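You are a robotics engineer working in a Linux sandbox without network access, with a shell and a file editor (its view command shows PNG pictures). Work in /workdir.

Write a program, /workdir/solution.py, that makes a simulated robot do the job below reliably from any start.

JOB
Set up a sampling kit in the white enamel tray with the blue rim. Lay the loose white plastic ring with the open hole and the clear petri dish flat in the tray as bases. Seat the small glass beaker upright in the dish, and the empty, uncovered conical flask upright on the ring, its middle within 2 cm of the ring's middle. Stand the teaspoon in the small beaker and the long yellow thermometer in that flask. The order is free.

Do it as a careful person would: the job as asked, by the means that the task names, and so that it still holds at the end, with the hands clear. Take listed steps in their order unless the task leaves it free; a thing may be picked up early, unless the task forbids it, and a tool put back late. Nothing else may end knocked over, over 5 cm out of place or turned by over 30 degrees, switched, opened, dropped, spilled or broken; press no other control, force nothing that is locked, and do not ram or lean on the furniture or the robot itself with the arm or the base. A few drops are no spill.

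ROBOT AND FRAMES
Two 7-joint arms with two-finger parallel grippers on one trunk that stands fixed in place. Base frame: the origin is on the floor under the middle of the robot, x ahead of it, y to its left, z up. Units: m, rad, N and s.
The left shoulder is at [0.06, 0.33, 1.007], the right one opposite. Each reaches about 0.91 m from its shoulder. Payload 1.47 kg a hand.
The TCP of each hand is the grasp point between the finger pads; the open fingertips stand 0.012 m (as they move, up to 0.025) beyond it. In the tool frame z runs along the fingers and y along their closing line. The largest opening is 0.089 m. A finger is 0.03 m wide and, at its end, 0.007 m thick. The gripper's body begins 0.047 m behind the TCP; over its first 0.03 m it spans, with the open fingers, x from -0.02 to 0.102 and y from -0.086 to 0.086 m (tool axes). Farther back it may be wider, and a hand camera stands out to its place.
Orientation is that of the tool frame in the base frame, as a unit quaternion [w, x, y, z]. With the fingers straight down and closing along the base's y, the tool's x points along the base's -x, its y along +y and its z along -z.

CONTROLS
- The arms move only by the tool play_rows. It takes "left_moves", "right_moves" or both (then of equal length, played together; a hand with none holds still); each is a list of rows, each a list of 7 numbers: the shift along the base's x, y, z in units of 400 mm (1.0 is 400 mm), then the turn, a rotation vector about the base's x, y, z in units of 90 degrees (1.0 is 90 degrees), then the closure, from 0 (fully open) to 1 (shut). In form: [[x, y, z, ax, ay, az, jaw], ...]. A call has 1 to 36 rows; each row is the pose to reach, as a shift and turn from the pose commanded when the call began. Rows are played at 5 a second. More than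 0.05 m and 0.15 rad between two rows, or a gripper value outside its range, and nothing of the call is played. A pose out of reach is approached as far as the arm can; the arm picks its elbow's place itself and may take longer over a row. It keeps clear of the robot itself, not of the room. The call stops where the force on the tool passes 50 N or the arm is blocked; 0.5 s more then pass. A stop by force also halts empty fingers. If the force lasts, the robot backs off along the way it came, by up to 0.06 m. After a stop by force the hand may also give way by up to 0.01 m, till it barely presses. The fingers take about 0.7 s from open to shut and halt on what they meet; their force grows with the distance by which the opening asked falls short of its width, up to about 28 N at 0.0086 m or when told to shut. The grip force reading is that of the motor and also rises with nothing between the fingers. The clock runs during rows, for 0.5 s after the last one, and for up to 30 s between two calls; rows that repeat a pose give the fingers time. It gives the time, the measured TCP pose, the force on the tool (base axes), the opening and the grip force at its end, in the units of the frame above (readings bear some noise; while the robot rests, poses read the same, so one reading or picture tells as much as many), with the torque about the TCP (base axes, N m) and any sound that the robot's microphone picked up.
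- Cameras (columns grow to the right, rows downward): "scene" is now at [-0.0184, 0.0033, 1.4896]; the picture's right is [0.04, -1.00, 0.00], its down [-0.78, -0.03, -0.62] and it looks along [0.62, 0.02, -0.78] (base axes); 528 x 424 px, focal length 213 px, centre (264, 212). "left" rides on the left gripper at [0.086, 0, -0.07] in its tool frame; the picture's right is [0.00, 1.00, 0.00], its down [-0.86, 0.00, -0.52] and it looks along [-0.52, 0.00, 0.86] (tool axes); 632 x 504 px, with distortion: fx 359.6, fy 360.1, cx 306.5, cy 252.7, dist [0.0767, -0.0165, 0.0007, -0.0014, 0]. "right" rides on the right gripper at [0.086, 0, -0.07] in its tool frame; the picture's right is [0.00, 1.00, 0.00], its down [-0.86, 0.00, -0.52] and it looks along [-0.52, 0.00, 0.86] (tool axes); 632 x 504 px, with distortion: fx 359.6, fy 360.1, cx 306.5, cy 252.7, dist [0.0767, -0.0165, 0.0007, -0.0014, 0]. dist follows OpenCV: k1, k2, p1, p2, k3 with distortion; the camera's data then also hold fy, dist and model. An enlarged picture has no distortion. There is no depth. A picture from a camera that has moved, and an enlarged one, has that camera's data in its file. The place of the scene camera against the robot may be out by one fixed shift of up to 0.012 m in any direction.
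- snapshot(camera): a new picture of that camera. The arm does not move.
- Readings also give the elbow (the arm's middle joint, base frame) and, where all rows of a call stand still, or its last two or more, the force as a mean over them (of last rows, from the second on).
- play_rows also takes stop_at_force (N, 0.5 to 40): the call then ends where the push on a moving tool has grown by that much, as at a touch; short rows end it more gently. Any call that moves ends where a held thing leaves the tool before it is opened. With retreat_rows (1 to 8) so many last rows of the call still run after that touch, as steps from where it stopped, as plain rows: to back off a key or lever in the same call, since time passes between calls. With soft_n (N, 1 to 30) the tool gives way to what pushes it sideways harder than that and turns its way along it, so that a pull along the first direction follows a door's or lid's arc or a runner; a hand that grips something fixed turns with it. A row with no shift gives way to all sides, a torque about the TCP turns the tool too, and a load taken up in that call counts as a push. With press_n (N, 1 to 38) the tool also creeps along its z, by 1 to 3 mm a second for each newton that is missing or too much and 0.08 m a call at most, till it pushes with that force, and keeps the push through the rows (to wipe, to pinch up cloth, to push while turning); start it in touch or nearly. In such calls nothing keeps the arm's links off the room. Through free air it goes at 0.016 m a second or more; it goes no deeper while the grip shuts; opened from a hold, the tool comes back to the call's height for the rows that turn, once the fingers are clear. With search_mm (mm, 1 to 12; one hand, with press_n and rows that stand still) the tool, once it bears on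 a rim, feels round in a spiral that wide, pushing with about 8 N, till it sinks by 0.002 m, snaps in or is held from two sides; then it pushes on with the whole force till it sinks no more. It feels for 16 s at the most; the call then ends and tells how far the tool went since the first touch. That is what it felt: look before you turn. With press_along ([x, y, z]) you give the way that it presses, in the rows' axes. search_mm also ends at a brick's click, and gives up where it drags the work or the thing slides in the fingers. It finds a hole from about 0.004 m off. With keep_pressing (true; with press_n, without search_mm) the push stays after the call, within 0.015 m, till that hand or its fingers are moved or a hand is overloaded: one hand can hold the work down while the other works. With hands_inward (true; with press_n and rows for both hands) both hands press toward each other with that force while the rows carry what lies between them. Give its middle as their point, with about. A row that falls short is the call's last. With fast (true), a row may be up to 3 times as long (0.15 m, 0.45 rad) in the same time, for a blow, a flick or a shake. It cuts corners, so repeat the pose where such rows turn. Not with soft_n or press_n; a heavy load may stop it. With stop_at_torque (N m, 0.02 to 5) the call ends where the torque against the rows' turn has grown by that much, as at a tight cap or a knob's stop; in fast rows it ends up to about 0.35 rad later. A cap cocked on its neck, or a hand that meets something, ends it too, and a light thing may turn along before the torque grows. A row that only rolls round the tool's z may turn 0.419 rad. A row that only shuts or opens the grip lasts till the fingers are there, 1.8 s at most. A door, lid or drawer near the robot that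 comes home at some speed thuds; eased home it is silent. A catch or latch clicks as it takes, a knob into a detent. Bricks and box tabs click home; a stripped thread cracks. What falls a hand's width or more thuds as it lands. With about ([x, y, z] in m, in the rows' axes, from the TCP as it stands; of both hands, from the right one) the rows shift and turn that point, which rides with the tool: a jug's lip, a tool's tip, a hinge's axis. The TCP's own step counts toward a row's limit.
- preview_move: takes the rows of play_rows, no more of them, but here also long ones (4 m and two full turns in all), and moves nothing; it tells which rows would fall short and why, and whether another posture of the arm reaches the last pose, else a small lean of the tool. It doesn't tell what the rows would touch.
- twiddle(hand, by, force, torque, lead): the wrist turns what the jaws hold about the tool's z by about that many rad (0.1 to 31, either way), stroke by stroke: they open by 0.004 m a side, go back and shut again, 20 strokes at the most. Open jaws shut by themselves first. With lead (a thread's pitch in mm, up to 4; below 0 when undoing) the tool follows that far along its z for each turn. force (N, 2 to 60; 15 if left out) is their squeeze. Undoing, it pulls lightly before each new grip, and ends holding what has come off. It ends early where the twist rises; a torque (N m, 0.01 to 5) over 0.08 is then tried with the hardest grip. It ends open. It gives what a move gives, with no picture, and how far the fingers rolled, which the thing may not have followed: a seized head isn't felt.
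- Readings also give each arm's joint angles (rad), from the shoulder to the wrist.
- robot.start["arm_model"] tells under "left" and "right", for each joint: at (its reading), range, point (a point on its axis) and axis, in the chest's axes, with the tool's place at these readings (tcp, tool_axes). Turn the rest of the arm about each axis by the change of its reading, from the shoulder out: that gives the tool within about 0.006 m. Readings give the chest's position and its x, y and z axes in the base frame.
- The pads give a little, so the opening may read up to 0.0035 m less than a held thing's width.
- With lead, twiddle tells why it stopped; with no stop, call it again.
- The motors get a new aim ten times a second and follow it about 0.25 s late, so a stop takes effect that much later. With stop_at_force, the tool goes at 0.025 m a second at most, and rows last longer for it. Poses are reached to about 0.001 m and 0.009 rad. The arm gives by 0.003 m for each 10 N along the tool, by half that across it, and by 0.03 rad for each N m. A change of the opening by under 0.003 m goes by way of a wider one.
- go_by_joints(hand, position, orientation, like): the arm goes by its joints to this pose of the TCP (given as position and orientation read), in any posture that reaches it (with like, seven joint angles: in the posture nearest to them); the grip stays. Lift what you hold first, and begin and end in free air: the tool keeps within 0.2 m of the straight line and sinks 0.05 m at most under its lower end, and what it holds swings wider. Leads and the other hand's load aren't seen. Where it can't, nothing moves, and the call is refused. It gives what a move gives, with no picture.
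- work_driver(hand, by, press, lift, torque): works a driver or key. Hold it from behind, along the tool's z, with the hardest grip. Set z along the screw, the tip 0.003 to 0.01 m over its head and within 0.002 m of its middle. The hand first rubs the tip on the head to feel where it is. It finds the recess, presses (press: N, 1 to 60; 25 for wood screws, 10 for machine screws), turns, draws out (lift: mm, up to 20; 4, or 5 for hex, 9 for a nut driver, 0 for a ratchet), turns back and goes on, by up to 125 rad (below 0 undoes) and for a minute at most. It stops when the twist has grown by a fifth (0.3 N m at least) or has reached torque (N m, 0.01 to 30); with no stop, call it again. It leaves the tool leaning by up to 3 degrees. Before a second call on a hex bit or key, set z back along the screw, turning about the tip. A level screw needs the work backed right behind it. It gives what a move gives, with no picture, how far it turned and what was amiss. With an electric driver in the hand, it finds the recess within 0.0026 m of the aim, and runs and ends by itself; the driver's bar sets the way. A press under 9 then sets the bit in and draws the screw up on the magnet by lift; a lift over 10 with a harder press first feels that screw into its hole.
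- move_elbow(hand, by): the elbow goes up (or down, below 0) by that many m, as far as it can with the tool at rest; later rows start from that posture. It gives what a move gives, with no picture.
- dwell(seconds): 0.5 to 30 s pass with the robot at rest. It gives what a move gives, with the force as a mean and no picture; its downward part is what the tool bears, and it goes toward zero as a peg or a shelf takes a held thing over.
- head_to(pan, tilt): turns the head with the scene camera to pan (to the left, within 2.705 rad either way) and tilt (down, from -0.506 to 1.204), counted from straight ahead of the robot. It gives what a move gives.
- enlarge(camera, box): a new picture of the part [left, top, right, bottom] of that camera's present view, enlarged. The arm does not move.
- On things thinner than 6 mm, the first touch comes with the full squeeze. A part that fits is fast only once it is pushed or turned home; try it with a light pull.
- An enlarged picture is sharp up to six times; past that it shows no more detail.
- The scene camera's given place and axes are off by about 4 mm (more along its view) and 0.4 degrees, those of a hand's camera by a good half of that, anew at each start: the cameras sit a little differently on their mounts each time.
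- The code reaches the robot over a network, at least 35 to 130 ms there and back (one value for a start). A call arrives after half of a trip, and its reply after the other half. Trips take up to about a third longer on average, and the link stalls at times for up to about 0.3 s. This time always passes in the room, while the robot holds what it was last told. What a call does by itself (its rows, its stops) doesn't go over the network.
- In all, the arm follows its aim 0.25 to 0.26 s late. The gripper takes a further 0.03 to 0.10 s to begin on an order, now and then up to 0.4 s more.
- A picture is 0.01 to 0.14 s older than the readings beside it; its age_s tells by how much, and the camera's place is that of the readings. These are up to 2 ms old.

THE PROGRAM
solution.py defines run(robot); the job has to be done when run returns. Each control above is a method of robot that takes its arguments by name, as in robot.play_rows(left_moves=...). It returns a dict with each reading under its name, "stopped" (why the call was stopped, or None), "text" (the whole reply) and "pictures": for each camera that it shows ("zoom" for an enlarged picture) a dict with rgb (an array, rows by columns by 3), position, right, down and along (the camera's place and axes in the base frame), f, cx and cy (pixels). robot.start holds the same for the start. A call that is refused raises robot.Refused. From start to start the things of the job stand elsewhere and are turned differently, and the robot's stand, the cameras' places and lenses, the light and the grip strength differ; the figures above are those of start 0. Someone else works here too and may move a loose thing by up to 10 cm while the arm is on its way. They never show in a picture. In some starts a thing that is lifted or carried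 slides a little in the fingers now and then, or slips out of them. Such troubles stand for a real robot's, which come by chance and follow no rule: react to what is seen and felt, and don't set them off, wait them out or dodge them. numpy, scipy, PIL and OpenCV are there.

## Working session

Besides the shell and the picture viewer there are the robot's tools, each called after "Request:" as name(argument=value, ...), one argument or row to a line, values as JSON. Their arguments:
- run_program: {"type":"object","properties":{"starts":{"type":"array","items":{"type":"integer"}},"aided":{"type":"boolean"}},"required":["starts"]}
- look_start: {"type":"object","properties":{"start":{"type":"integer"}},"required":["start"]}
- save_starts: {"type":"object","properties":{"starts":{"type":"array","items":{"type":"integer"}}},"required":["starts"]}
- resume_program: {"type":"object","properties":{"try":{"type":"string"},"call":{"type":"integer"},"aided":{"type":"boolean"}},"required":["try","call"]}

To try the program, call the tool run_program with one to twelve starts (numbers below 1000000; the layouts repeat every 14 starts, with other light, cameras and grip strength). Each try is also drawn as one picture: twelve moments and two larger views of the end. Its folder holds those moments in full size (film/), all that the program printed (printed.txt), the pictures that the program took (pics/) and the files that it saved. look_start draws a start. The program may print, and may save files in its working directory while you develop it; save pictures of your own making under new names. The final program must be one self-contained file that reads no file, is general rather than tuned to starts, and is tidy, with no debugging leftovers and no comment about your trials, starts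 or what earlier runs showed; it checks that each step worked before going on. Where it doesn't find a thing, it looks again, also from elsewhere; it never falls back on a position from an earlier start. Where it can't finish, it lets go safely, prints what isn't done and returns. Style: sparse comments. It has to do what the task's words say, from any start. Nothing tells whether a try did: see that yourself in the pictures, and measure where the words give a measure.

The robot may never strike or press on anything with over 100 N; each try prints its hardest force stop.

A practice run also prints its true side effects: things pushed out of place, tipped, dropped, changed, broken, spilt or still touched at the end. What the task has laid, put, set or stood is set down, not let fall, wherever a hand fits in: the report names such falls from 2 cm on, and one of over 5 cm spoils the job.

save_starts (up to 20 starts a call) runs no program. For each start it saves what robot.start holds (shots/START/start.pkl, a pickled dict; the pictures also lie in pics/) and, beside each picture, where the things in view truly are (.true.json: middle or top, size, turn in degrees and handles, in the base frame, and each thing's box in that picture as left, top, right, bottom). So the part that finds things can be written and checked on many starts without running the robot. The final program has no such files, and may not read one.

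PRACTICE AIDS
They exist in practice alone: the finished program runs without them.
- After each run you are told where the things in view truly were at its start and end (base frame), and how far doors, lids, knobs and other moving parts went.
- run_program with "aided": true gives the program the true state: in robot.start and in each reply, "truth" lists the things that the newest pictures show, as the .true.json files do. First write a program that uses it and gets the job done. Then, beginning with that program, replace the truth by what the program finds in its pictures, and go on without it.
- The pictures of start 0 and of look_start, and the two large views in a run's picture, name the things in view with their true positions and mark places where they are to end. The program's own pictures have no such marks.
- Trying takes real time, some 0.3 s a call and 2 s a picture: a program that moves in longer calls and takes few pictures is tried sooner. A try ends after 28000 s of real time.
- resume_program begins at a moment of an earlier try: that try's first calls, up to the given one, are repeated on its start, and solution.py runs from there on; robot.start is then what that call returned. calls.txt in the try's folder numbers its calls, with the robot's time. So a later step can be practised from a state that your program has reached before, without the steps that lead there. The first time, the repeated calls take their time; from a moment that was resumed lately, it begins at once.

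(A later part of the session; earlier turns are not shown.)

```bash
cd /workdir/dev; cat p3_see.py
```

```text
# A stroke is a run of model points with their directions, and the mark it leaves in a picture:
# a "line" or "spot" of that width, an "edge", or the "end" of a line.
Stroke = namedtuple("Stroke", "points along tint mark width faint weight")
Fit = namedtuple("Fit", "score thing")
# Derivatives are kept as whole numbers of so many steps a unit.
FINE = 10000


class View:
    """One picture, free of distortion, with its camera."""

    def __init__(self, picture, camera=None):
        rgb = picture["rgb"]
        self.focal = np.array([picture["f"], picture.get("fy", picture["f"])])
        self.centre = np.array([picture["cx"], picture["cy"]])
        self.open = np.pad(np.ones(np.array(rgb.shape[:2]) - 6, np.uint8), 3)
        if "dist" in picture:
            lens = np.eye(3)
            lens[[0, 1], [0, 1]], lens[:2, 2] = self.focal, self.centre
            maps = cv2.initUndistortRectifyMap(lens, np.array(picture["dist"], float), None, lens,
                                               rgb.shape[1::-1], cv2.CV_32FC1)
            rgb = cv2.remap(rgb, *maps, cv2.INTER_CUBIC, borderMode=cv2.BORDER_REPLICATE)
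            self.open &= cv2.remap(self.open, *maps, cv2.INTER_NEAREST)
        self.rgb, self.camera, self.layers, self.sign = rgb, camera, {}, 1
        self.eye = np.array(picture["position"])
        self.axes = np.column_stack([picture[k] for k in ("right", "down", "along")])

    def correct(self, fault):
        """Shifts and turns the camera in its own axes."""
        self.eye, self.axes = self.eye + self.axes @ fault[:3], self.axes @ turn(fault[3:])

    def pixels(self, points):
        x, y, depth = self.axes.T @ points.reshape(-1, 3).T - (self.eye @ self.axes)[:, None]
        depth = np.maximum(depth, 1e-3)
        pixels = np.column_stack([c + f * v / depth for c, f, v in zip(self.centre, self.focal, (x, y))])
        return pixels.reshape(*points.shape[:-1], 2), depth.reshape(points.shape[:-1])

    def hide(self, points):
        pixels, depth = self.pixels(points)
        if depth.min() > 0.005:
            hull = cv2.convexHull(pixels.astype(np.int32))
            cv2.fillConvexPoly(self.open, hull, 0)
            cv2.polylines(self.open, [hull], True, 0, 7)

    def shows(self, point):
        pixel, depth = self.pixels(point)
        return depth > 0.03 and (pixel > 0).all() and (pixel < self.open.shape[::-1]).all()

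    def without(self, draw):
        """A copy in which the lines of a drawing are hidden."""
        view = copy(self)
        view.open = self.open.copy()
        for stroke in draw(self.eye):
            for pixel, depth in zip(*self.pixels(stroke.points[0])):
                if depth > 0.03:
                    cv2.circle(view.open, pixel.round().astype(int).tolist(),
                               int(0.002 * self.focal[0] / depth) + 1, 0, -1)
        return view

    def opposed(self):
        """A copy in which whatever shows counts against a fit."""
        view = copy(self)
        view.sign, view.layers = -1, {}
        return view

    def tinted(self, tint):
        rgb = self.rgb.astype(np.float32)
        bright = rgb[rgb.sum(-1) >= np.percentile(rgb.sum(-1), 60)]
        r, g, b = np.moveaxis(rgb / np.median(bright, axis=0) + 0.12, -1, 0)
        dark, blue = -np.log((r + g + b) / 3), np.log(b / np.maximum(r, g))
        if tint == "dark":
            return dark
        if tint == "metal":
            coloured = cv2.dilate(np.log(np.max([r, g, b], 0) / np.min([r, g, b], 0)), np.ones((3, 3)))
            return np.clip(dark, 0, 0.7) * np.clip(2 - coloured / 0.15, 0, 1)
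        if tint == "red":
            return np.log(r / g) - np.maximum(np.log(g / b), 0)
        if tint == "yellow":
            return np.log(np.minimum(r, g) / b)
        return blue

    def layer(self, tint, level):
        """First and second derivatives of a tint at one of ten scales, and by how much they are shrunk."""
        shrunk = 2 ** max((level - 1) // 2, 0)
        if (tint, level) not in self.layers:
            if tint not in self.layers:
                self.layers[tint] = self.tinted(tint)
            image, sigma = self.layers[tint], 2 ** (level / 2) / shrunk
            if tint == "metal":
                glint = cv2.getStructuringElement(cv2.MORPH_ELLIPSE, (int(0.6 * sigma * shrunk) * 2 + 3,) * 2)
                image = cv2.morphologyEx(image, cv2.MORPH_CLOSE, glint)
            image = cv2.resize(image, None, fx=1 / shrunk, fy=1 / shrunk, interpolation=cv2.INTER_AREA)
            image = cv2.GaussianBlur(image, (0, 0), sigma)
            orders = ((1, 0), (0, 1), (2, 0), (1, 1), (0, 2))
            self.layers[tint, level] = np.dstack([
                cv2.Sobel(image, cv2.CV_32F, i, j, scale=FINE * sigma ** (i + j) / (8 if i + j == 1 else 4))
                for i, j in orders]).astype(np.int16)
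        return self.layers[tint, level], shrunk

    def derivatives(self, tint, pixels, widths):
        """The derivatives at these pixels, each at the scale that suits its mark's width."""
        levels = np.clip(np.round(2 * np.log2(widths / 2)), 0, 9).astype(int)
        found = np.zeros((len(pixels), 5), np.float32)
        for level in np.flatnonzero(np.bincount(levels)):
            chosen, (layer, shrunk) = np.flatnonzero(levels == level), self.layer(tint, level)
            for part in np.array_split(chosen, len(chosen) // 30000 + 1):
                at = (pixels[None, part].astype(np.float32) + 0.5) / np.float32(shrunk) - 0.5
                found[part] = cv2.remap(layer, at, None, cv2.INTER_LINEAR, borderMode=cv2.BORDER_REPLICATE)[0]
        return found.T / FINE

    def evidence(self, stroke, blur=0.0):
        """Per point, how clearly its mark shows (-1 to 1), and whether it is in sight."""
        pixels, depth = self.pixels(stroke.points)
        x, y = (np.clip(pixels[..., i], 0, self.open.shape[1 - i] - 1).astype(int) for i in (0, 1))
        seen = (self.open[y, x] > 0) & (depth > 0.03)
        ahead = (stroke.points + 1e-3 * stroke.along)[seen]
        pixels, widths = pixels[seen], (np.maximum(stroke.width, blur) * self.focal[0] / depth)[seen]
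        run = (self.pixels(ahead)[0] - pixels).T
        tx, ty = run / (np.sqrt(run[0] ** 2 + run[1] ** 2) + 1e-9)
        gx, gy, gxx, gxy, gyy = self.derivatives(stroke.tint, pixels, widths)
        bend_along = gxx * tx ** 2 + 2 * gxy * tx * ty + gyy * ty ** 2
        bend_across = gxx + gyy - bend_along
        slope_along, slope_across = gx * tx + gy * ty, gy * tx - gx * ty
        if stroke.mark == "line":
            value = -bend_across - np.abs(bend_along) - 0.3 * np.abs(slope_across)
        elif stroke.mark == "spot":
            value = -2 * np.maximum(bend_across, bend_along)
        elif stroke.mark == "end":
            value = -slope_along - np.abs(slope_across)
        else:
            value = (np.hypot(slope_across, 0.7 * bend_across)
                     - np.hypot(slope_along, 0.7 * bend_along))
        clarity = np.zeros(seen.shape)
        clarity[seen] = np.maximum(value / (np.abs(value) + stroke.faint), -0.4)
        return clarity, seen * stroke.weight


def match(views, draw, blur=0.0):
    """How well the strokes drawn for each guess agree with the views; hidden parts count less."""
    total, sight = 0.0, 0.0
    for view in views:
        shown, whole = 0.0, 0.0
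        for stroke in draw(view.eye):
            value, seen = view.evidence(stroke, blur)
            total, shown = total + view.sign * (value * seen).mean(-1), shown + seen.mean(-1)
            whole = whole + np.broadcast_to(stroke.weight, seen.shape).mean(-1)
        sight = sight + (view.sign > 0) * (np.sqrt(shown * whole) + 0.2 * whole)
    return 1.2 * total / (sight + 1e-9)


def match_many(views, draw, guesses, blur=0.0):
    """Matches the drawings of many guesses, a thousand at a time."""
    return np.concatenate([match(views, draw(*(part[i:i + 1000] for part in guesses)), blur)
                           for i in range(0, len(guesses[0]), 1000)])


def climb(rate, size, rounds=7):
    """The best rated guess of so many numbers, each about 1 at most, by ever tighter sampling."""
    random = np.random.default_rng(0)
    best, middle, shape, count = np.zeros(size), np.zeros(size), np.eye(size), 24 * size
    for _ in range(rounds):
        guesses = random.multivariate_normal(middle, shape, count)
        guesses[0] = best
        rating = rate(guesses)
        elite = guesses[np.argsort(-rating)[:count // 6]]
        best, middle = elite[0], elite[:3].mean(0)
        shape = 0.75 * (elite - middle).T @ (elite - middle) / len(elite) + 0.2 * shape
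    return best, rating.max()


def close_in(rate, guess, spread, blur):
    """Improves a guess from coarse to fine, and tells its rating."""
    for scale, blurred in ((spread, blur), (spread / 2.5, blur / 2.5), (spread / 7, 0.0)):
        step, score = climb(lambda steps: rate(guess + scale * steps, blurred), len(guess), 10)
        guess = guess + scale * step
    return guess, score


def peaks(points, rating, count, spacing):
    """The numbers of the best rated points that keep their distance from each other."""
    chosen = []
    for i in np.argsort(-rating)[:3000]:
        if len(chosen) < count and all(np.abs(points[i] - points[k]).max() > spacing for k in chosen):
            chosen.append(i)
    return chosen


def patch(centre, half, step):
    x, y = (np.arange(c - h, c + h + 1e-9, step) for c, h in zip(centre, np.broadcast_to(half, 2)))
    return np.stack(np.meshgrid(x, y, [0.0]), -1).reshape(-1, 3)


def directions(leans, step):
    """Directions all round at so many degrees from upright, about a step of degrees apart."""
    return np.array([np.sin(t) * heading(yaw) + np.cos(t) * UP for t in np.radians(leans)
                     for yaw in np.linspace(0, 360, int(360 / step * np.sin(t)) + 1, endpoint=False)])


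# Round things: circles (radius, height, mark, width, faint, weight), then the wall's profile.
CIRCLES = {
    "ring": [(0.027, 0.0128, "edge", 0.001, 0.02, 1.3), (0.042, 0.0128, "edge", 0.001, 0.01, 0.8),
             (0.0548, 0.01, "edge", 0.001, 0.01, 0.8), (0.068, 0.0055, "edge", 0.001, 0.01, 1.0)],
    "dish": [(0.0434, 0.0135, "edge", 0.001, 0.03, 1.0), (0.0433, 0.013, "line", 0.002, 0.02, 0.4),
             (0.0433, 0.001, "edge", 0.001, 0.01, 0.4)],
    "beaker": [(0.038, 0.0955, "edge", 0.001, 0.03, 1.3), (0.0368, 0.095, "line", 0.002, 0.02, 0.3)],
    "flask": [(0.0162, 0.1425, "line", 0.002, 0.04, 0.5), (0.0165, 0.1425, "edge", 0.001, 0.04, 0.6),
              (0.0415, 0.009, "edge", 0.001, 0.01, 0.5)],
    "large beaker": [(0.067, 0.003, "edge", 0.002, 0.01, 1.0),
                     (0.071, 0.198, "edge", 0.002, 0.02, 0.5)],
}
NEAR_HALVES = {"beaker": [(0.035, 0.004, "edge", 0.001, 0.01, 0.7)]}
# These dark circles show only where the glass stands on something.
FOOTPRINTS = {"dish": [(0.0354, 0.001, "line", 0.0025, 0.04, 0.5)],
              "flask": [(0.0305, 0.001, "line", 0.0018, 0.04, 0.6)]}
WALLS = {
    "beaker": [(0.0345, 0.01), (0.035, 0.088)],
    "flask": [(0.0412, 0.02), (0.0178, 0.104), (0.0168, 0.138)],
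    "large beaker": [(0.068, 0.01), (0.068, 0.19)],
}


def draw_round(name, feet, axes, lifted, count):
    circles = CIRCLES[name] + ([] if lifted else FOOTPRINTS.get(name, []))

    def draw(eye):
        toward = eye - feet
        rise = (toward * axes).sum(-1, keepdims=True)
        toward = toward - rise * axes
        reach = np.linalg.norm(toward, axis=-1, keepdims=True) + 1e-9
        first = (toward / reach)[:, None]
        second = np.cross(axes[:, None], first)
        angles = np.linspace(0, 2 * np.pi, count, endpoint=False)[:, None]
        out = np.cos(angles) * first + np.sin(angles) * second
        along = np.cos(angles) * second - np.sin(angles) * first
        near = np.cos(angles[:, 0]) > -0.1
        strokes = [Stroke((feet + height * axes)[:, None] + radius * out, along, "dark", *looks)
                   for radius, height, *looks in circles]
        strokes += [Stroke((feet + height * axes)[:, None] + radius * out[:, near], along[:, near], "dark", *looks)
                    for radius, height, *looks in NEAR_HALVES.get(name, [])]
        wall = WALLS.get(name, [])
        for (r0, h0), (r1, h1) in zip(wall, wall[1:]):
            slope = (r1 - r0) / (h1 - h0)
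            cosine = ((r0 + slope * (rise - h0)) / reach)[:, None]
            sides = np.tile([1, -1], count // 5)[:, None]
            parts = np.repeat(np.linspace(0, 1, count // 5), 2)[:, None]
            out = np.clip(cosine, -1, 1) * first + sides * np.sqrt(np.maximum(1 - cosine ** 2, 0)) * second
            points = feet[:, None] + (h0 + parts * (h1 - h0)) * axes[:, None] + (r0 + parts * (r1 - r0)) * out
            weight = (np.abs(cosine[..., 0]) < 0.9) * min(8 * (h1 - h0), 0.7)
            strokes.append(Stroke(points, axes[:, None] + slope * out, "dark", "edge", 0.001, 0.01, weight))
        return strokes
    return draw


# Long things: runs along the axis (from, to, points, tint, mark, width, faint, weight).
RUNS = {
    "thermometer": [(0.007, 0.007, 1, "red", "spot", 0.006, 0.1, 1.0),
                    (0.28, 0.28, 1, "yellow", "spot", 0.009, 0.1, 1.0),
                    (0.11, 0.265, 16, "yellow", "line", 0.005, 0.015, 0.7),
                    (0.02, 0.09, 8, "red", "line", 0.002, 0.015, 0.4)],
    "eyewash": [(0.02, 0.035, 2, "red", "line", 0.028, 0.1, 0.6),
                (0.11, 0.16, 5, "red", "line", 0.03, 0.1, 1.0),
                (0.055, 0.085, 3, "dark", "line", 0.028, 0.2, 0.6)],
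    "eyewash lever": [(0.125, 0.155, 4, "red", "line", 0.012, 0.1, 1.0)],
}


def draw_long(feet, axes, runs):
    strokes = [Stroke(feet[:, None] + np.linspace(low, high, count)[:, None] * axes[:, None],
                      axes[:, None], *looks) for low, high, count, *looks in runs]
    return lambda eye: strokes


def draw_spoon(feet, axes, face):
    """The bowl's rim and its dark middle, then the handle that slopes back from it."""
    side = unit(np.cross(face, axes) + 1e-9)
    frames = np.stack([axes, side, np.cross(axes, side)], axis=1)
    angles = np.linspace(0.5, 2 * np.pi - 0.5, 14)
    rim = np.column_stack([0.026 + 0.026 * np.cos(angles), 0.014 * np.sin(angles), np.full(14, 0.004)])
    rim_runs = unit(np.gradient(rim, axis=0))
    handle = np.linspace((0.06, 0, 0.007), (0.13, 0, -0.0035), 14)
    slope = unit(handle[-1:] - handle[:1]) @ frames

    def draw(eye):
        facing = np.abs((unit(eye - feet) * frames[:, 2]).sum(-1, keepdims=True))
        bowl = feet + (0.038 - 0.011 * facing) * axes
        end = feet[:, None] + np.array([[0.14, 0, -0.003]]) @ frames
        return [Stroke(feet[:, None] + rim @ frames, rim_runs @ frames, "dark", "edge", 0.002, 0.04, 0.5),
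                Stroke(bowl[:, None], slope, "metal", "spot", 0.012 + 0.012 * facing, 0.15, 0.5),
                Stroke(feet[:, None] + handle @ frames, slope, "metal", "line", 0.002 + 0.005 * facing, 0.08, 1.2),
                Stroke(end, slope, "metal", "end", 0.006, 0.1, 0.3 * facing)]
    return draw


def drawing(name, feet, axes, face=UP, lifted=False, count=40):
    feet, axes = np.broadcast_arrays(feet, axes)
    if name == "spoon":
        return draw_spoon(feet, axes, face)
    if name in RUNS:
        return draw_long(feet, axes, RUNS[name])
    return draw_round(name, feet, axes, lifted, count)


def draw_tray(places, turns, tints=("blue",)):
    """The blue rim, for guesses of the tray's place and turn."""
    inner, radius = np.r_[TRAY_HALF - TRAY_CORNER, 0], TRAY_CORNER - 0.0018
    points, along = [], []
    for side in range(0, 360, 90):
        out, run = heading(side), heading(side + 90)
        for angle in side + np.array([20, 45, 70]):
            points.append(inner * (out + run) + radius * heading(angle))
            along.append(heading(angle + 90))
        for part in np.linspace(-1, 1, 12):
            points.append(inner * (out + part * run) + radius * out)
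            along.append(run)
    spin = Rotation.from_rotvec(np.outer(turns, UP)).as_matrix().transpose(0, 2, 1)
    points = places[:, None] + np.array(points) @ spin + UP * (TRAY_HEIGHT - 0.0025)
    strokes = [Stroke(points, np.array(along) @ spin, tint, "line", 0.003, 0.05, 1.0) for tint in tints]
    return lambda eye: strokes


def finger_strokes(pose, opening):
    """The outline of the fingers' ends as the hand's own camera sees it."""
    edges = np.array([[[-13.7, 0, -24], [-13.7, 0, -6]], [[-10.5, 0, -1.3], [11.5, 0, -1.3]],
                      [[16.5, 2.8, -2.5], [16.5, 5.5, -2.5]], [[16.5, 6.8, -4], [16.5, 6.8, -18]]])
    edges = edges / 1000 + [0, opening / 2, fingertip(opening)]
    edges = np.vstack([edges, edges * [1, -1, 1]]) @ pose.R.T + pose.p
    runs = edges[:, 1] - edges[:, 0]
    points = edges[:, 0] + np.linspace(0, 1, 8)[:, None, None] * runs
    return [Stroke(points.reshape(1, -1, 3), np.tile(unit(runs), (8, 1)), "dark", "edge", 0.0005, 0.5, 1)]


def match_faults(view, strokes, faults, blur):
    """How well known strokes agree with a view, for guesses of how its camera is shifted and turned."""
    shifts, spins = (faults[:, None, i:i + 3] @ view.axes.T for i in (0, 3))
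    moved = [stroke._replace(points=stroke.points - shifts - np.cross(spins, stroke.points - view.eye))
             for stroke in strokes]
    return match([view], lambda eye: moved, blur)


def camera_fault(view, strokes, doubt, roll=0.0):
    """The shift and roll of a camera that put known strokes where they show."""
    def rate(steps, blur):
        return match_faults(view, strokes, steps @ ways, blur)

    ways = freedom(doubt * np.eye(3), [roll * UP])
    return close_in(rate, np.zeros(4), 1, 1.4 * doubt)[0] @ ways


def find_tray(views, heights):
    """The tray's place and turn, and the score of that fit."""
    def rate(guesses, blur):
        return match_many(views, draw_tray, (guesses[:, :3], guesses[:, 3]), blur)

    places = patch((0.55, 0.15), (0.14, 0.3), 0.02)
    guesses = np.vstack([np.column_stack([places + height * UP, np.full(len(places), angle)])
                         for height, angle in product(heights, np.radians(np.arange(-90, 90, 10)))])
    return max((close_in(rate, guess, 0.015 * np.array([1, 1, 1, 5]), 0.025)
                for guess in guesses[peaks(guesses, rate(guesses, 0.03), 5, 0.04)]), key=lambda fit: fit[1])


def find_slants(views, tray):
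    """The tray anew, with the turns of the hands' cameras about their fingertips that make all views agree."""
    def faults(guess):
        return {"left": guess[..., 4:7] @ ways, "right": guess[..., 7:] @ ways}

    def rate(guesses, blur):
        rim = draw_tray(guesses[:, :3], guesses[:, 3], ("blue", "dark"))(None)
        return (sum(match_faults(view, rim, faults(guesses)[view.camera], blur) for view in views)
                - 250 * (guesses[:, 4:] ** 2).sum(axis=1))

    ways = np.hstack([np.cross([0, 0.02, 0.12], np.eye(3)), np.eye(3)])
    best, _ = close_in(rate, np.r_[tray, np.zeros(6)], np.repeat([0.0025, 0.005], [3, 7]), 0.012)
    return best[:4], faults(best)


def find_screen(views, tray):
    """The low screen to the right of the work place, by its dark top edge."""
    lines = patch((tray.p[1] - 0.55, 0), (0.3, 0.3), 0.003)
    along = np.column_stack([np.cos(lines[:, 1]), np.sin(lines[:, 1]), lines[:, 2]])
    middles = tray.p * [1, 0, 1] + np.outer(lines[:, 0], [0, 1, 0]) + [0.08, 0, SCREEN_HEIGHT]
    edge = partial(draw_long, runs=[(-0.14, 0.16, 20, "dark", "line", 0.012, 0.2, 1)])
    best = np.argmax(match_many(views, edge, (middles, along)))
    return Pose(middles[best] + [0, 0.004, 0], turn(lines[best, 1] * UP))


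def freedom(shifts=(), turns=()):
    """The ways in which a pose may be off, as rows of a shift and a turn."""
    return np.array([[*shift, 0, 0, 0] for shift in shifts] + [[0, 0, 0, *spin] for spin in turns])


def displaced(thing, pivot, motions):
    spin = Rotation.from_rotvec(motions[:, 3:])
    return pivot + spin.apply(thing.foot - pivot) + motions[:, :3], spin.apply(thing.axis)


def refine(name, views, thing, ways, lifted=False):
    """The best fit of a thing near a pose."""
    def rate(steps):
        return match(views, drawing(name, *displaced(thing, pivot, steps @ ways), thing.face, lifted))

    pivot = middle_of(name, thing)
    step, score = climb(rate, len(ways), 4 + len(ways))
    feet, axes = displaced(thing, pivot, step[None] @ ways)
    return Fit(score, Thing(feet[0], axes[0], thing.face))


def search(name, views, feet, axes, ways, face=UP, lifted=False):
    """The best fit of a thing, starting from the most promising of many poses."""
    def rate(chosen, count):
        draw = partial(drawing, name, face=face, lifted=lifted, count=count)
        return match_many(views, draw, (feet[chosen], axes[chosen]), blur)

    feet, axes = np.broadcast_arrays(feet, axes)
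    chosen, blur = np.arange(len(feet)), 0.003 if name in CIRCLES else 0.005
    if not len(chosen):
        return Fit(0.0, None)
    if len(chosen) > 2000 and name in CIRCLES:
        chosen = np.argsort(-rate(chosen, 12))[:1500]
    ends = np.hstack([feet, feet + BODY[name][-1][1] * axes])[chosen]
    spacing = 0.01 if len(chosen) > 100 else 0.003
    return best_of(refine(name, views, Thing(feet[i], axes[i], face), ways, lifted)
                   for i in chosen[peaks(ends, rate(chosen, 40), 4, spacing)])


def best_of(fits):
    return max(fits, key=lambda fit: fit.score, default=Fit(0.0, None))
```

```bash
cd /workdir/dev; cat p4_eyes.py
```

```text
LEVEL = freedom(0.0015 * np.eye(3)[:2])
# The least score that counts as having found a thing.
SURE = {"ring": 0.3, "dish": 0.27, "beaker": 0.27, "flask": 0.22, "spoon": 0.38, "thermometer": 0.32,
        "large beaker": 0.15, "eyewash": 0.25, "tray": 0.1}
# By how much a nodded glass must fit better than one that sits in the fingers as it was taken.
FIRM = {"beaker": 0.05, "flask": 0.12}
# How high the two ends of a rod's axis are when it lies.
LYING = {"spoon": (0.008, 0.004), "thermometer": (0.005, 0.0055)}
# Spots that give a rod away: how far along it, their tint and their width.
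SPOTS = {"spoon": [(0.027, "metal", 0.024)], "thermometer": [(0.007, "red", 0.006), (0.28, "yellow", 0.009)]}
# The degrees by which a fallen thing may lean.
LEANS = {"dish": range(0, 41, 10), "ring": range(0, 31, 7), "beaker": range(0, 118, 9), "flask": range(0, 118, 9)}


def least_score(name, views):
    """Chance likenesses of a rod fade where several views are taken together."""
    return SURE[name] * (0.85 if name in RODS and len(views) > 2 else 1)


def loose(name):
    angle = 0.003 / max(BODY[name][-1][1], 0.08)
    return freedom(0.002 * np.eye(3), angle * np.eye(3))


class Eyes:
    """Takes the pictures and finds things in them."""

    def __init__(self, link, room, arms):
        self.link, self.room, self.arms = link, room, arms
        self.faults = {"left": [], "right": [], "scene": []}
        self.slants, self.head = {}, None
        # For each thing, the views in which it was first found.
        self.first = {}
        # Things that fell or went missing: round where to look, and how far.
        self.fallen = {}
        # Rods that have been over their vessels.
        self.offered = set()

    def view(self, picture, camera):
        view = View(picture, camera)
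        view.correct(np.mean(self.faults[camera], axis=0) + self.slants.get(camera, 0))
        for arm in self.arms:
            for part in arm.outline():
                view.hide(part)
        return view

    def shoot(self, arm):
        """A view from a hand; the first few set the camera right by the fingers."""
        picture = self.link.call("snapshot", camera=arm.side)["pictures"][arm.side]
        if len(self.faults[arm.side]) < 3:
            fingers = finger_strokes(arm.pose, arm.read("opening"))
            self.faults[arm.side].append(camera_fault(View(picture), fingers, 0.003))
        return self.view(picture, arm.side)

    def zoom(self, point, half):
        centre, depth = self.head.pixels(point)
        half = self.head.focal * half * np.array([1, 0.8]) / depth
        centre = np.clip(centre, half, self.head.open.shape[::-1] - half)
        box = [*(centre - half).tolist(), *(centre + half).tolist()]
        return self.link.call("enlarge", camera="scene", box=box)["pictures"]["zoom"]

    def aim_head(self):
        """Turns the head to the tray and sets its camera right by the tray's rim."""
        tray = self.room.tray
        self.link.call("head_to", pan=np.radians(bearing(tray.p)), tilt=0.8)
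        self.head = View(self.link.call("snapshot", camera="scene")["pictures"]["scene"])
        rim = draw_tray(tray.p[None], [np.radians(bearing(tray.R[:, 0]))], ("blue", "dark"))(None)
        self.faults["scene"].append(camera_fault(View(self.zoom(tray.p, 0.26)), rim, 0.01, 0.006))

    def overview(self, point, half=0.2):
        return self.view(self.zoom(point, half), "scene")

    def area(self, near, reach, step):
        """Places on the bench and in the tray, near a point if one is given."""
        low, high = WORK_AREA
        if near is not None:
            near = np.clip(near[:2], low, high)
            low, high = np.maximum(low, near - reach), np.minimum(high, near + reach)
        return self.room.resting(None, patch((low + high) / 2, (high - low) / 2, step))

    def places(self, name, near=None, reach=0.0, step=0.0035):
        """Where a thing could rest without being inside another one."""
        room = self.room
        places, radius = room.resting(name, self.area(near, reach, step)), BODY[name][0][2]
        free = room.from_screen(places) > radius - 0.005
        for other, thing in room.things.items():
            stacked = name == BASE.get(other) or other in (name, BASE.get(name))
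            if other in ORDER and not (stacked or other in RODS or name in RODS):
                span = np.linalg.norm((places - thing.foot)[:, :2], axis=1)
                free &= span > max(radius, BODY[other][0][2])
        return places[free]

    def standing(self, name, views, places):
        fit = search(name, views, places, UP, LEVEL)
        return fit._replace(thing=Thing(self.room.resting(name, fit.thing.foot), UP)) if fit.thing else fit

    def lying(self, name, views, places, rises=(0.0,), face=UP):
        """The best fit of a lying rod, with an end raised by one of the rises, starting from its spots."""
        (tip, end), length = LYING[name], BODY[name][-1][1]
        points = np.vstack([places + (tip + rise) * UP for rise in rises])
        slopes = (np.unique([rises, np.negative(rises)]) + end - tip) / length
        axes = directions(90 - np.degrees(slopes), 0.2 / length)
        feet = [np.zeros((0, 3))]
        for along, tint, width in SPOTS[name]:
            spot = partial(draw_long, axes=UP[None], runs=[(0, 0, 1, tint, "spot", width, 0.1, 1)])
            best = peaks(points, match(views, spot(points)), 40 if name == "spoon" else 10, 0.01)
            feet += [points[i] - along * axes for i in best]
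        feet, axes = np.vstack(feet), np.tile(axes, (len(feet) - 1, 1))
        ends = np.stack([feet, feet + length * axes])
        lower = (ends[..., 2] - self.room.ground(ends)).min(axis=0)
        inside = ((ends[..., :2] > WORK_AREA[0]) & (ends[..., :2] < WORK_AREA[1])).all(axis=(0, 2))
        chosen = inside & (lower > -0.002) & (lower < 0.02)
        ways = loose(name) if len(rises) > 1 else freedom(0.002 * np.eye(3)[:2], [0.004 / length * UP])
        return search(name, views, feet[chosen], axes[chosen], ways, face)

    def askew(self, name, views, near, reach):
        """The best fit of a fallen thing that leans or has turned over, at a place where it did not show at first."""
        length, views = BODY[name][-1][1], views + [view.opposed() for view in self.first.get(name, [])]
        if name in RODS:
            places, rises = self.area(near, reach + length / 2, 0.004), np.arange(0, 0.07, 0.007)
            faces = (UP, -UP) if name == "spoon" else (UP,)
            return best_of(self.lying(name, views, places, rises, face) for face in faces)
        places, feet, axes = self.area(near, reach, 0.005), [], []
        for axis in directions(LEANS[name], 9):
            sunk = body_points(name, Thing(np.zeros(3), axis))[:, 2].min() if lean(axis) else -BEARS["ring"][0]
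            tried = places - sunk * UP - length / 2 * axis * [1, 1, 0]
            feet.append(tried[self.could_rest(name, tried, axis)] if name in MOUTH else tried)
            axes += [axis] * len(feet[-1])
        return search(name, views, np.vstack(feet), np.array(axes), loose(name), lifted=True)

    def could_rest(self, name, feet, axis):
        """At which feet a glass is inside nothing and, if it has toppled, borne at both ends."""
        radii, heights = np.transpose(WALLS[name])
        steps = np.linspace(0.01, BODY[name][-1][1], 6)[2 * (lean(axis) < 60):]
        gaps = np.array([self.room.gap(feet + h * axis, (name,)) - np.interp(h, heights, radii) for h in steps])
        borne = np.maximum(gaps[:3].min(axis=0), gaps[3:].min(axis=0)) < 0.012
        return (gaps.min(axis=0) > -0.008) & (borne | (lean(axis) < 25))

    def in_vessel(self, name, views):
        """The best fit of a rod that stands in its vessel and leans on the mouth."""
        base = BASE[name]
        vessel, (floor, radius) = self.room.things[base], BEARS[base]
        glass = drawing(base, vessel.foot[None], vessel.axis[None], count=120)
        views = [view.without(glass) for view in views if view.shows(middle_of(base, vessel))] or views
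        feet = patch((0, 0), radius, 0.007)
        feet = feet[np.linalg.norm(feet, axis=1) < radius] + (floor + 0.002) * UP
        mouth = directions([90], 0.25 / MOUTH[base]) * (MOUTH[base] - 0.004) + BODY[base][-1][1] * UP
        axes = unit(mouth - feet[:, None]).reshape(-1, 3)
        feet = vessel.foot + np.repeat(feet, len(mouth), axis=0)
        return best_of(search(name, views, feet, axes, loose(name)[:5], heading(roll))
                       for roll in range(0, 360, 45 if name == "spoon" else 360))

    def in_hand(self, name, views, pose, grasped, last):
        """The best fit of a held thing, which may have slid and turned between the pads."""
        thing, (x, y, z) = in_room(grasped, pose), pose.R.T
        pivot = thing.foot + (pose.p - thing.foot) @ thing.axis * thing.axis
        sideways, few = np.cross(y, thing.axis), np.radians([-4, -2, 0, 2, 4])
        nods = np.array([[0, 0, 0, *(a * y + b * sideways)] for a, b in product(few, few)])
        droop = 60 if name in RODS else 36
        slides = product(np.arange(-0.003 - SAG.get(name, 0.024), 0.028, 0.003), np.arange(-0.027, 0.028, 0.003),
                         np.radians(np.arange(-droop, droop + 1, 1.5)))
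        motions = np.array([[*(a * thing.axis + b * sideways), *(c * y)] for a, b, c in slides])
        ways = freedom([0.001 * x, 0.001 * z, 0.0005 * y], [0.008 * y, 0.008 * sideways])
        stayed = refine(name, views, thing, ways[:3], True)
        nodded = search(name, views, *displaced(thing, pivot, nods), ways, thing.face, True)
        moved = search(name, views, *displaced(thing, pivot, motions), ways, thing.face, True)
        jump = min(np.linalg.norm(moved.thing.foot - in_room(held, pose).foot) for held in (grasped, last))
        if moved.score > nodded.score + 0.03 + (1 if name in SAG else 2) * jump:
            return moved
        return nodded if nodded.score > stayed.score + FIRM.get(name, 0) else stayed

    def find(self, name, views, near=None, reach=0.0):
        for view in views:
            view.layers.clear()
        if name in RODS:
            return self.lying(name, views, self.places(name, near, reach + BODY[name][-1][1] / 2))
        return self.standing(name, views, self.places(name, near, reach))

    def obstacles(self, views):
        """Finds the tall things that stand in the arms' way."""
        room = self.room
        for view in views:
            view.layers.clear()
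        for name in ("eyewash", "large beaker"):
            places = self.places(name, step=0.005)
            fit = self.standing(name, views, places[room.from_rim(places) > BODY[name][0][2]])
            if fit.score > SURE[name]:
                room.things[name] = fit.thing
        if "eyewash" in room.things:
            places = room.things["eyewash"].foot + 0.04 * directions([90], 10)
            room.things["eyewash lever"] = self.standing("eyewash lever", views, places).thing

    def take_bearings(self, views):
        """Finds the tray, and with it the bench."""
        room = self.room
        tray, score = find_tray(views, room.bench + np.array([0] if room.tray else np.linspace(-0.1, 0.1, 9)))
        if score < SURE["tray"]:
            raise Trouble("the tray is not to be seen")
        if not room.tray:
            tray, self.slants = find_slants(views, tray)
            room.bench = tray[2]
            for view in views:
                view.correct(self.slants[view.camera])
        room.tray = Pose(np.r_[tray[:2], room.bench], turn(tray[3] * UP))
        room.screen = room.screen or find_screen(views, room.tray)
        if not self.head:
            self.aim_head()

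    def survey(self, views):
        """Finds all loose things anew."""
        room = self.room
        before = {name: room.things.pop(name, None) for name in ORDER}
        for name in ("ring", "dish", *sorted(MOUTH, key=self.fallen.__contains__), *RODS):
            self.locate(name, views, before[name])
            if name == "beaker":
                self.check_beaker(views)
        if not {"eyewash", "large beaker"} <= set(room.things):
            self.obstacles(views)

    def locate(self, name, views, last):
        """Looks for a thing where it was, then everywhere, then as a fallen one, then in its vessel."""
        least = least_score(name, views)
        fit = self.find(name, views, middle_of(name, last), 0.02) if last else Fit(0.0, None)
        if fit.score < SURE[name]:
            fit = self.find(name, views)
        if name in self.fallen:
            askew = self.askew(name, views, *self.fallen[name])
            fit = askew if askew.score > max(fit.score, least) + 0.04 else fit
        if fit.score < least and name in self.offered and BASE[name] in self.room.things:
            if self.stands_in(name, views):
                return
        if self.settle(name, fit, views, None if name in self.offered else last):
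            self.first.setdefault(name, views)
            return
        if name in self.fallen:
            self.fallen[name] = self.fallen[name][0], min(self.fallen[name][1] + 0.07, 0.27)
        else:
            self.fallen[name] = middle_of(name, last) if last else WORK_AREA.mean(axis=0), 0.13

    def check_beaker(self, views):
        """Notes it where the beaker has come to rest with one side on the dish's rim."""
        dish, beaker = map(self.room.things.get, ("dish", "beaker"))
        if dish is None or beaker is None or apart(dish.foot, beaker.foot) > 0.03:
            return
        feet, axes = dish.foot + patch((0, 0), 0.021, 0.003) + 0.009 * UP, directions([9], 3)
        fit = search("beaker", views, np.repeat(feet, len(axes), axis=0), np.tile(axes, (len(feet), 1)),
                     loose("beaker")[:5])
        if lean(fit.thing.axis) > 4.5 and fit.score > refine("beaker", views, beaker, LEVEL).score + 0.06:
            self.room.things["beaker"], self.fallen["beaker"] = fit.thing, (dish.foot, 0.03)

    def stands_in(self, name, views):
        """Whether a rod shows in its vessel, where the glass makes it faint."""
        fit = self.in_vessel(name, views)
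        seen = fit.score > 0.75 * SURE[name]
        if seen:
            self.room.things[name] = fit.thing
            self.fallen.pop(name, None)
        return seen

    def settle(self, name, fit, views, last):
        """Takes a new find for a thing, unless it shows about as well where it was last seen."""
        sure = fit.score > least_score(name, views)
        if last is not None:
            near = sure and apart(middle_of(name, fit.thing), middle_of(name, last)) < 0.02
            if name in self.fallen or not near:
                stayed = refine(name, views, last, LEVEL / 2)
                if stayed.score > max(0.4 * SURE[name], fit.score - (0.02 if near else 0.1)):
                    fit, sure = stayed, True
        if sure:
            self.room.things[name] = fit.thing
        return sure

    def follow(self, name, views, doubt=0.0):
        """Finds a thing again that may have been moved; a shift within the doubt is not believed."""
        things = self.room.things
        last = things[name]
        if not self.settle(name, self.find(name, views, middle_of(name, last), 0.12), views, last):
            raise Trouble(f"the {name} is out of sight")
        if apart(things[name].foot, last.foot) < doubt:
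            things[name] = last
        return things[name]

    def still_there(self, name, views):
        return refine(name, views, self.room.things[name], LEVEL / 2).score > 0.4 * SURE[name]
```

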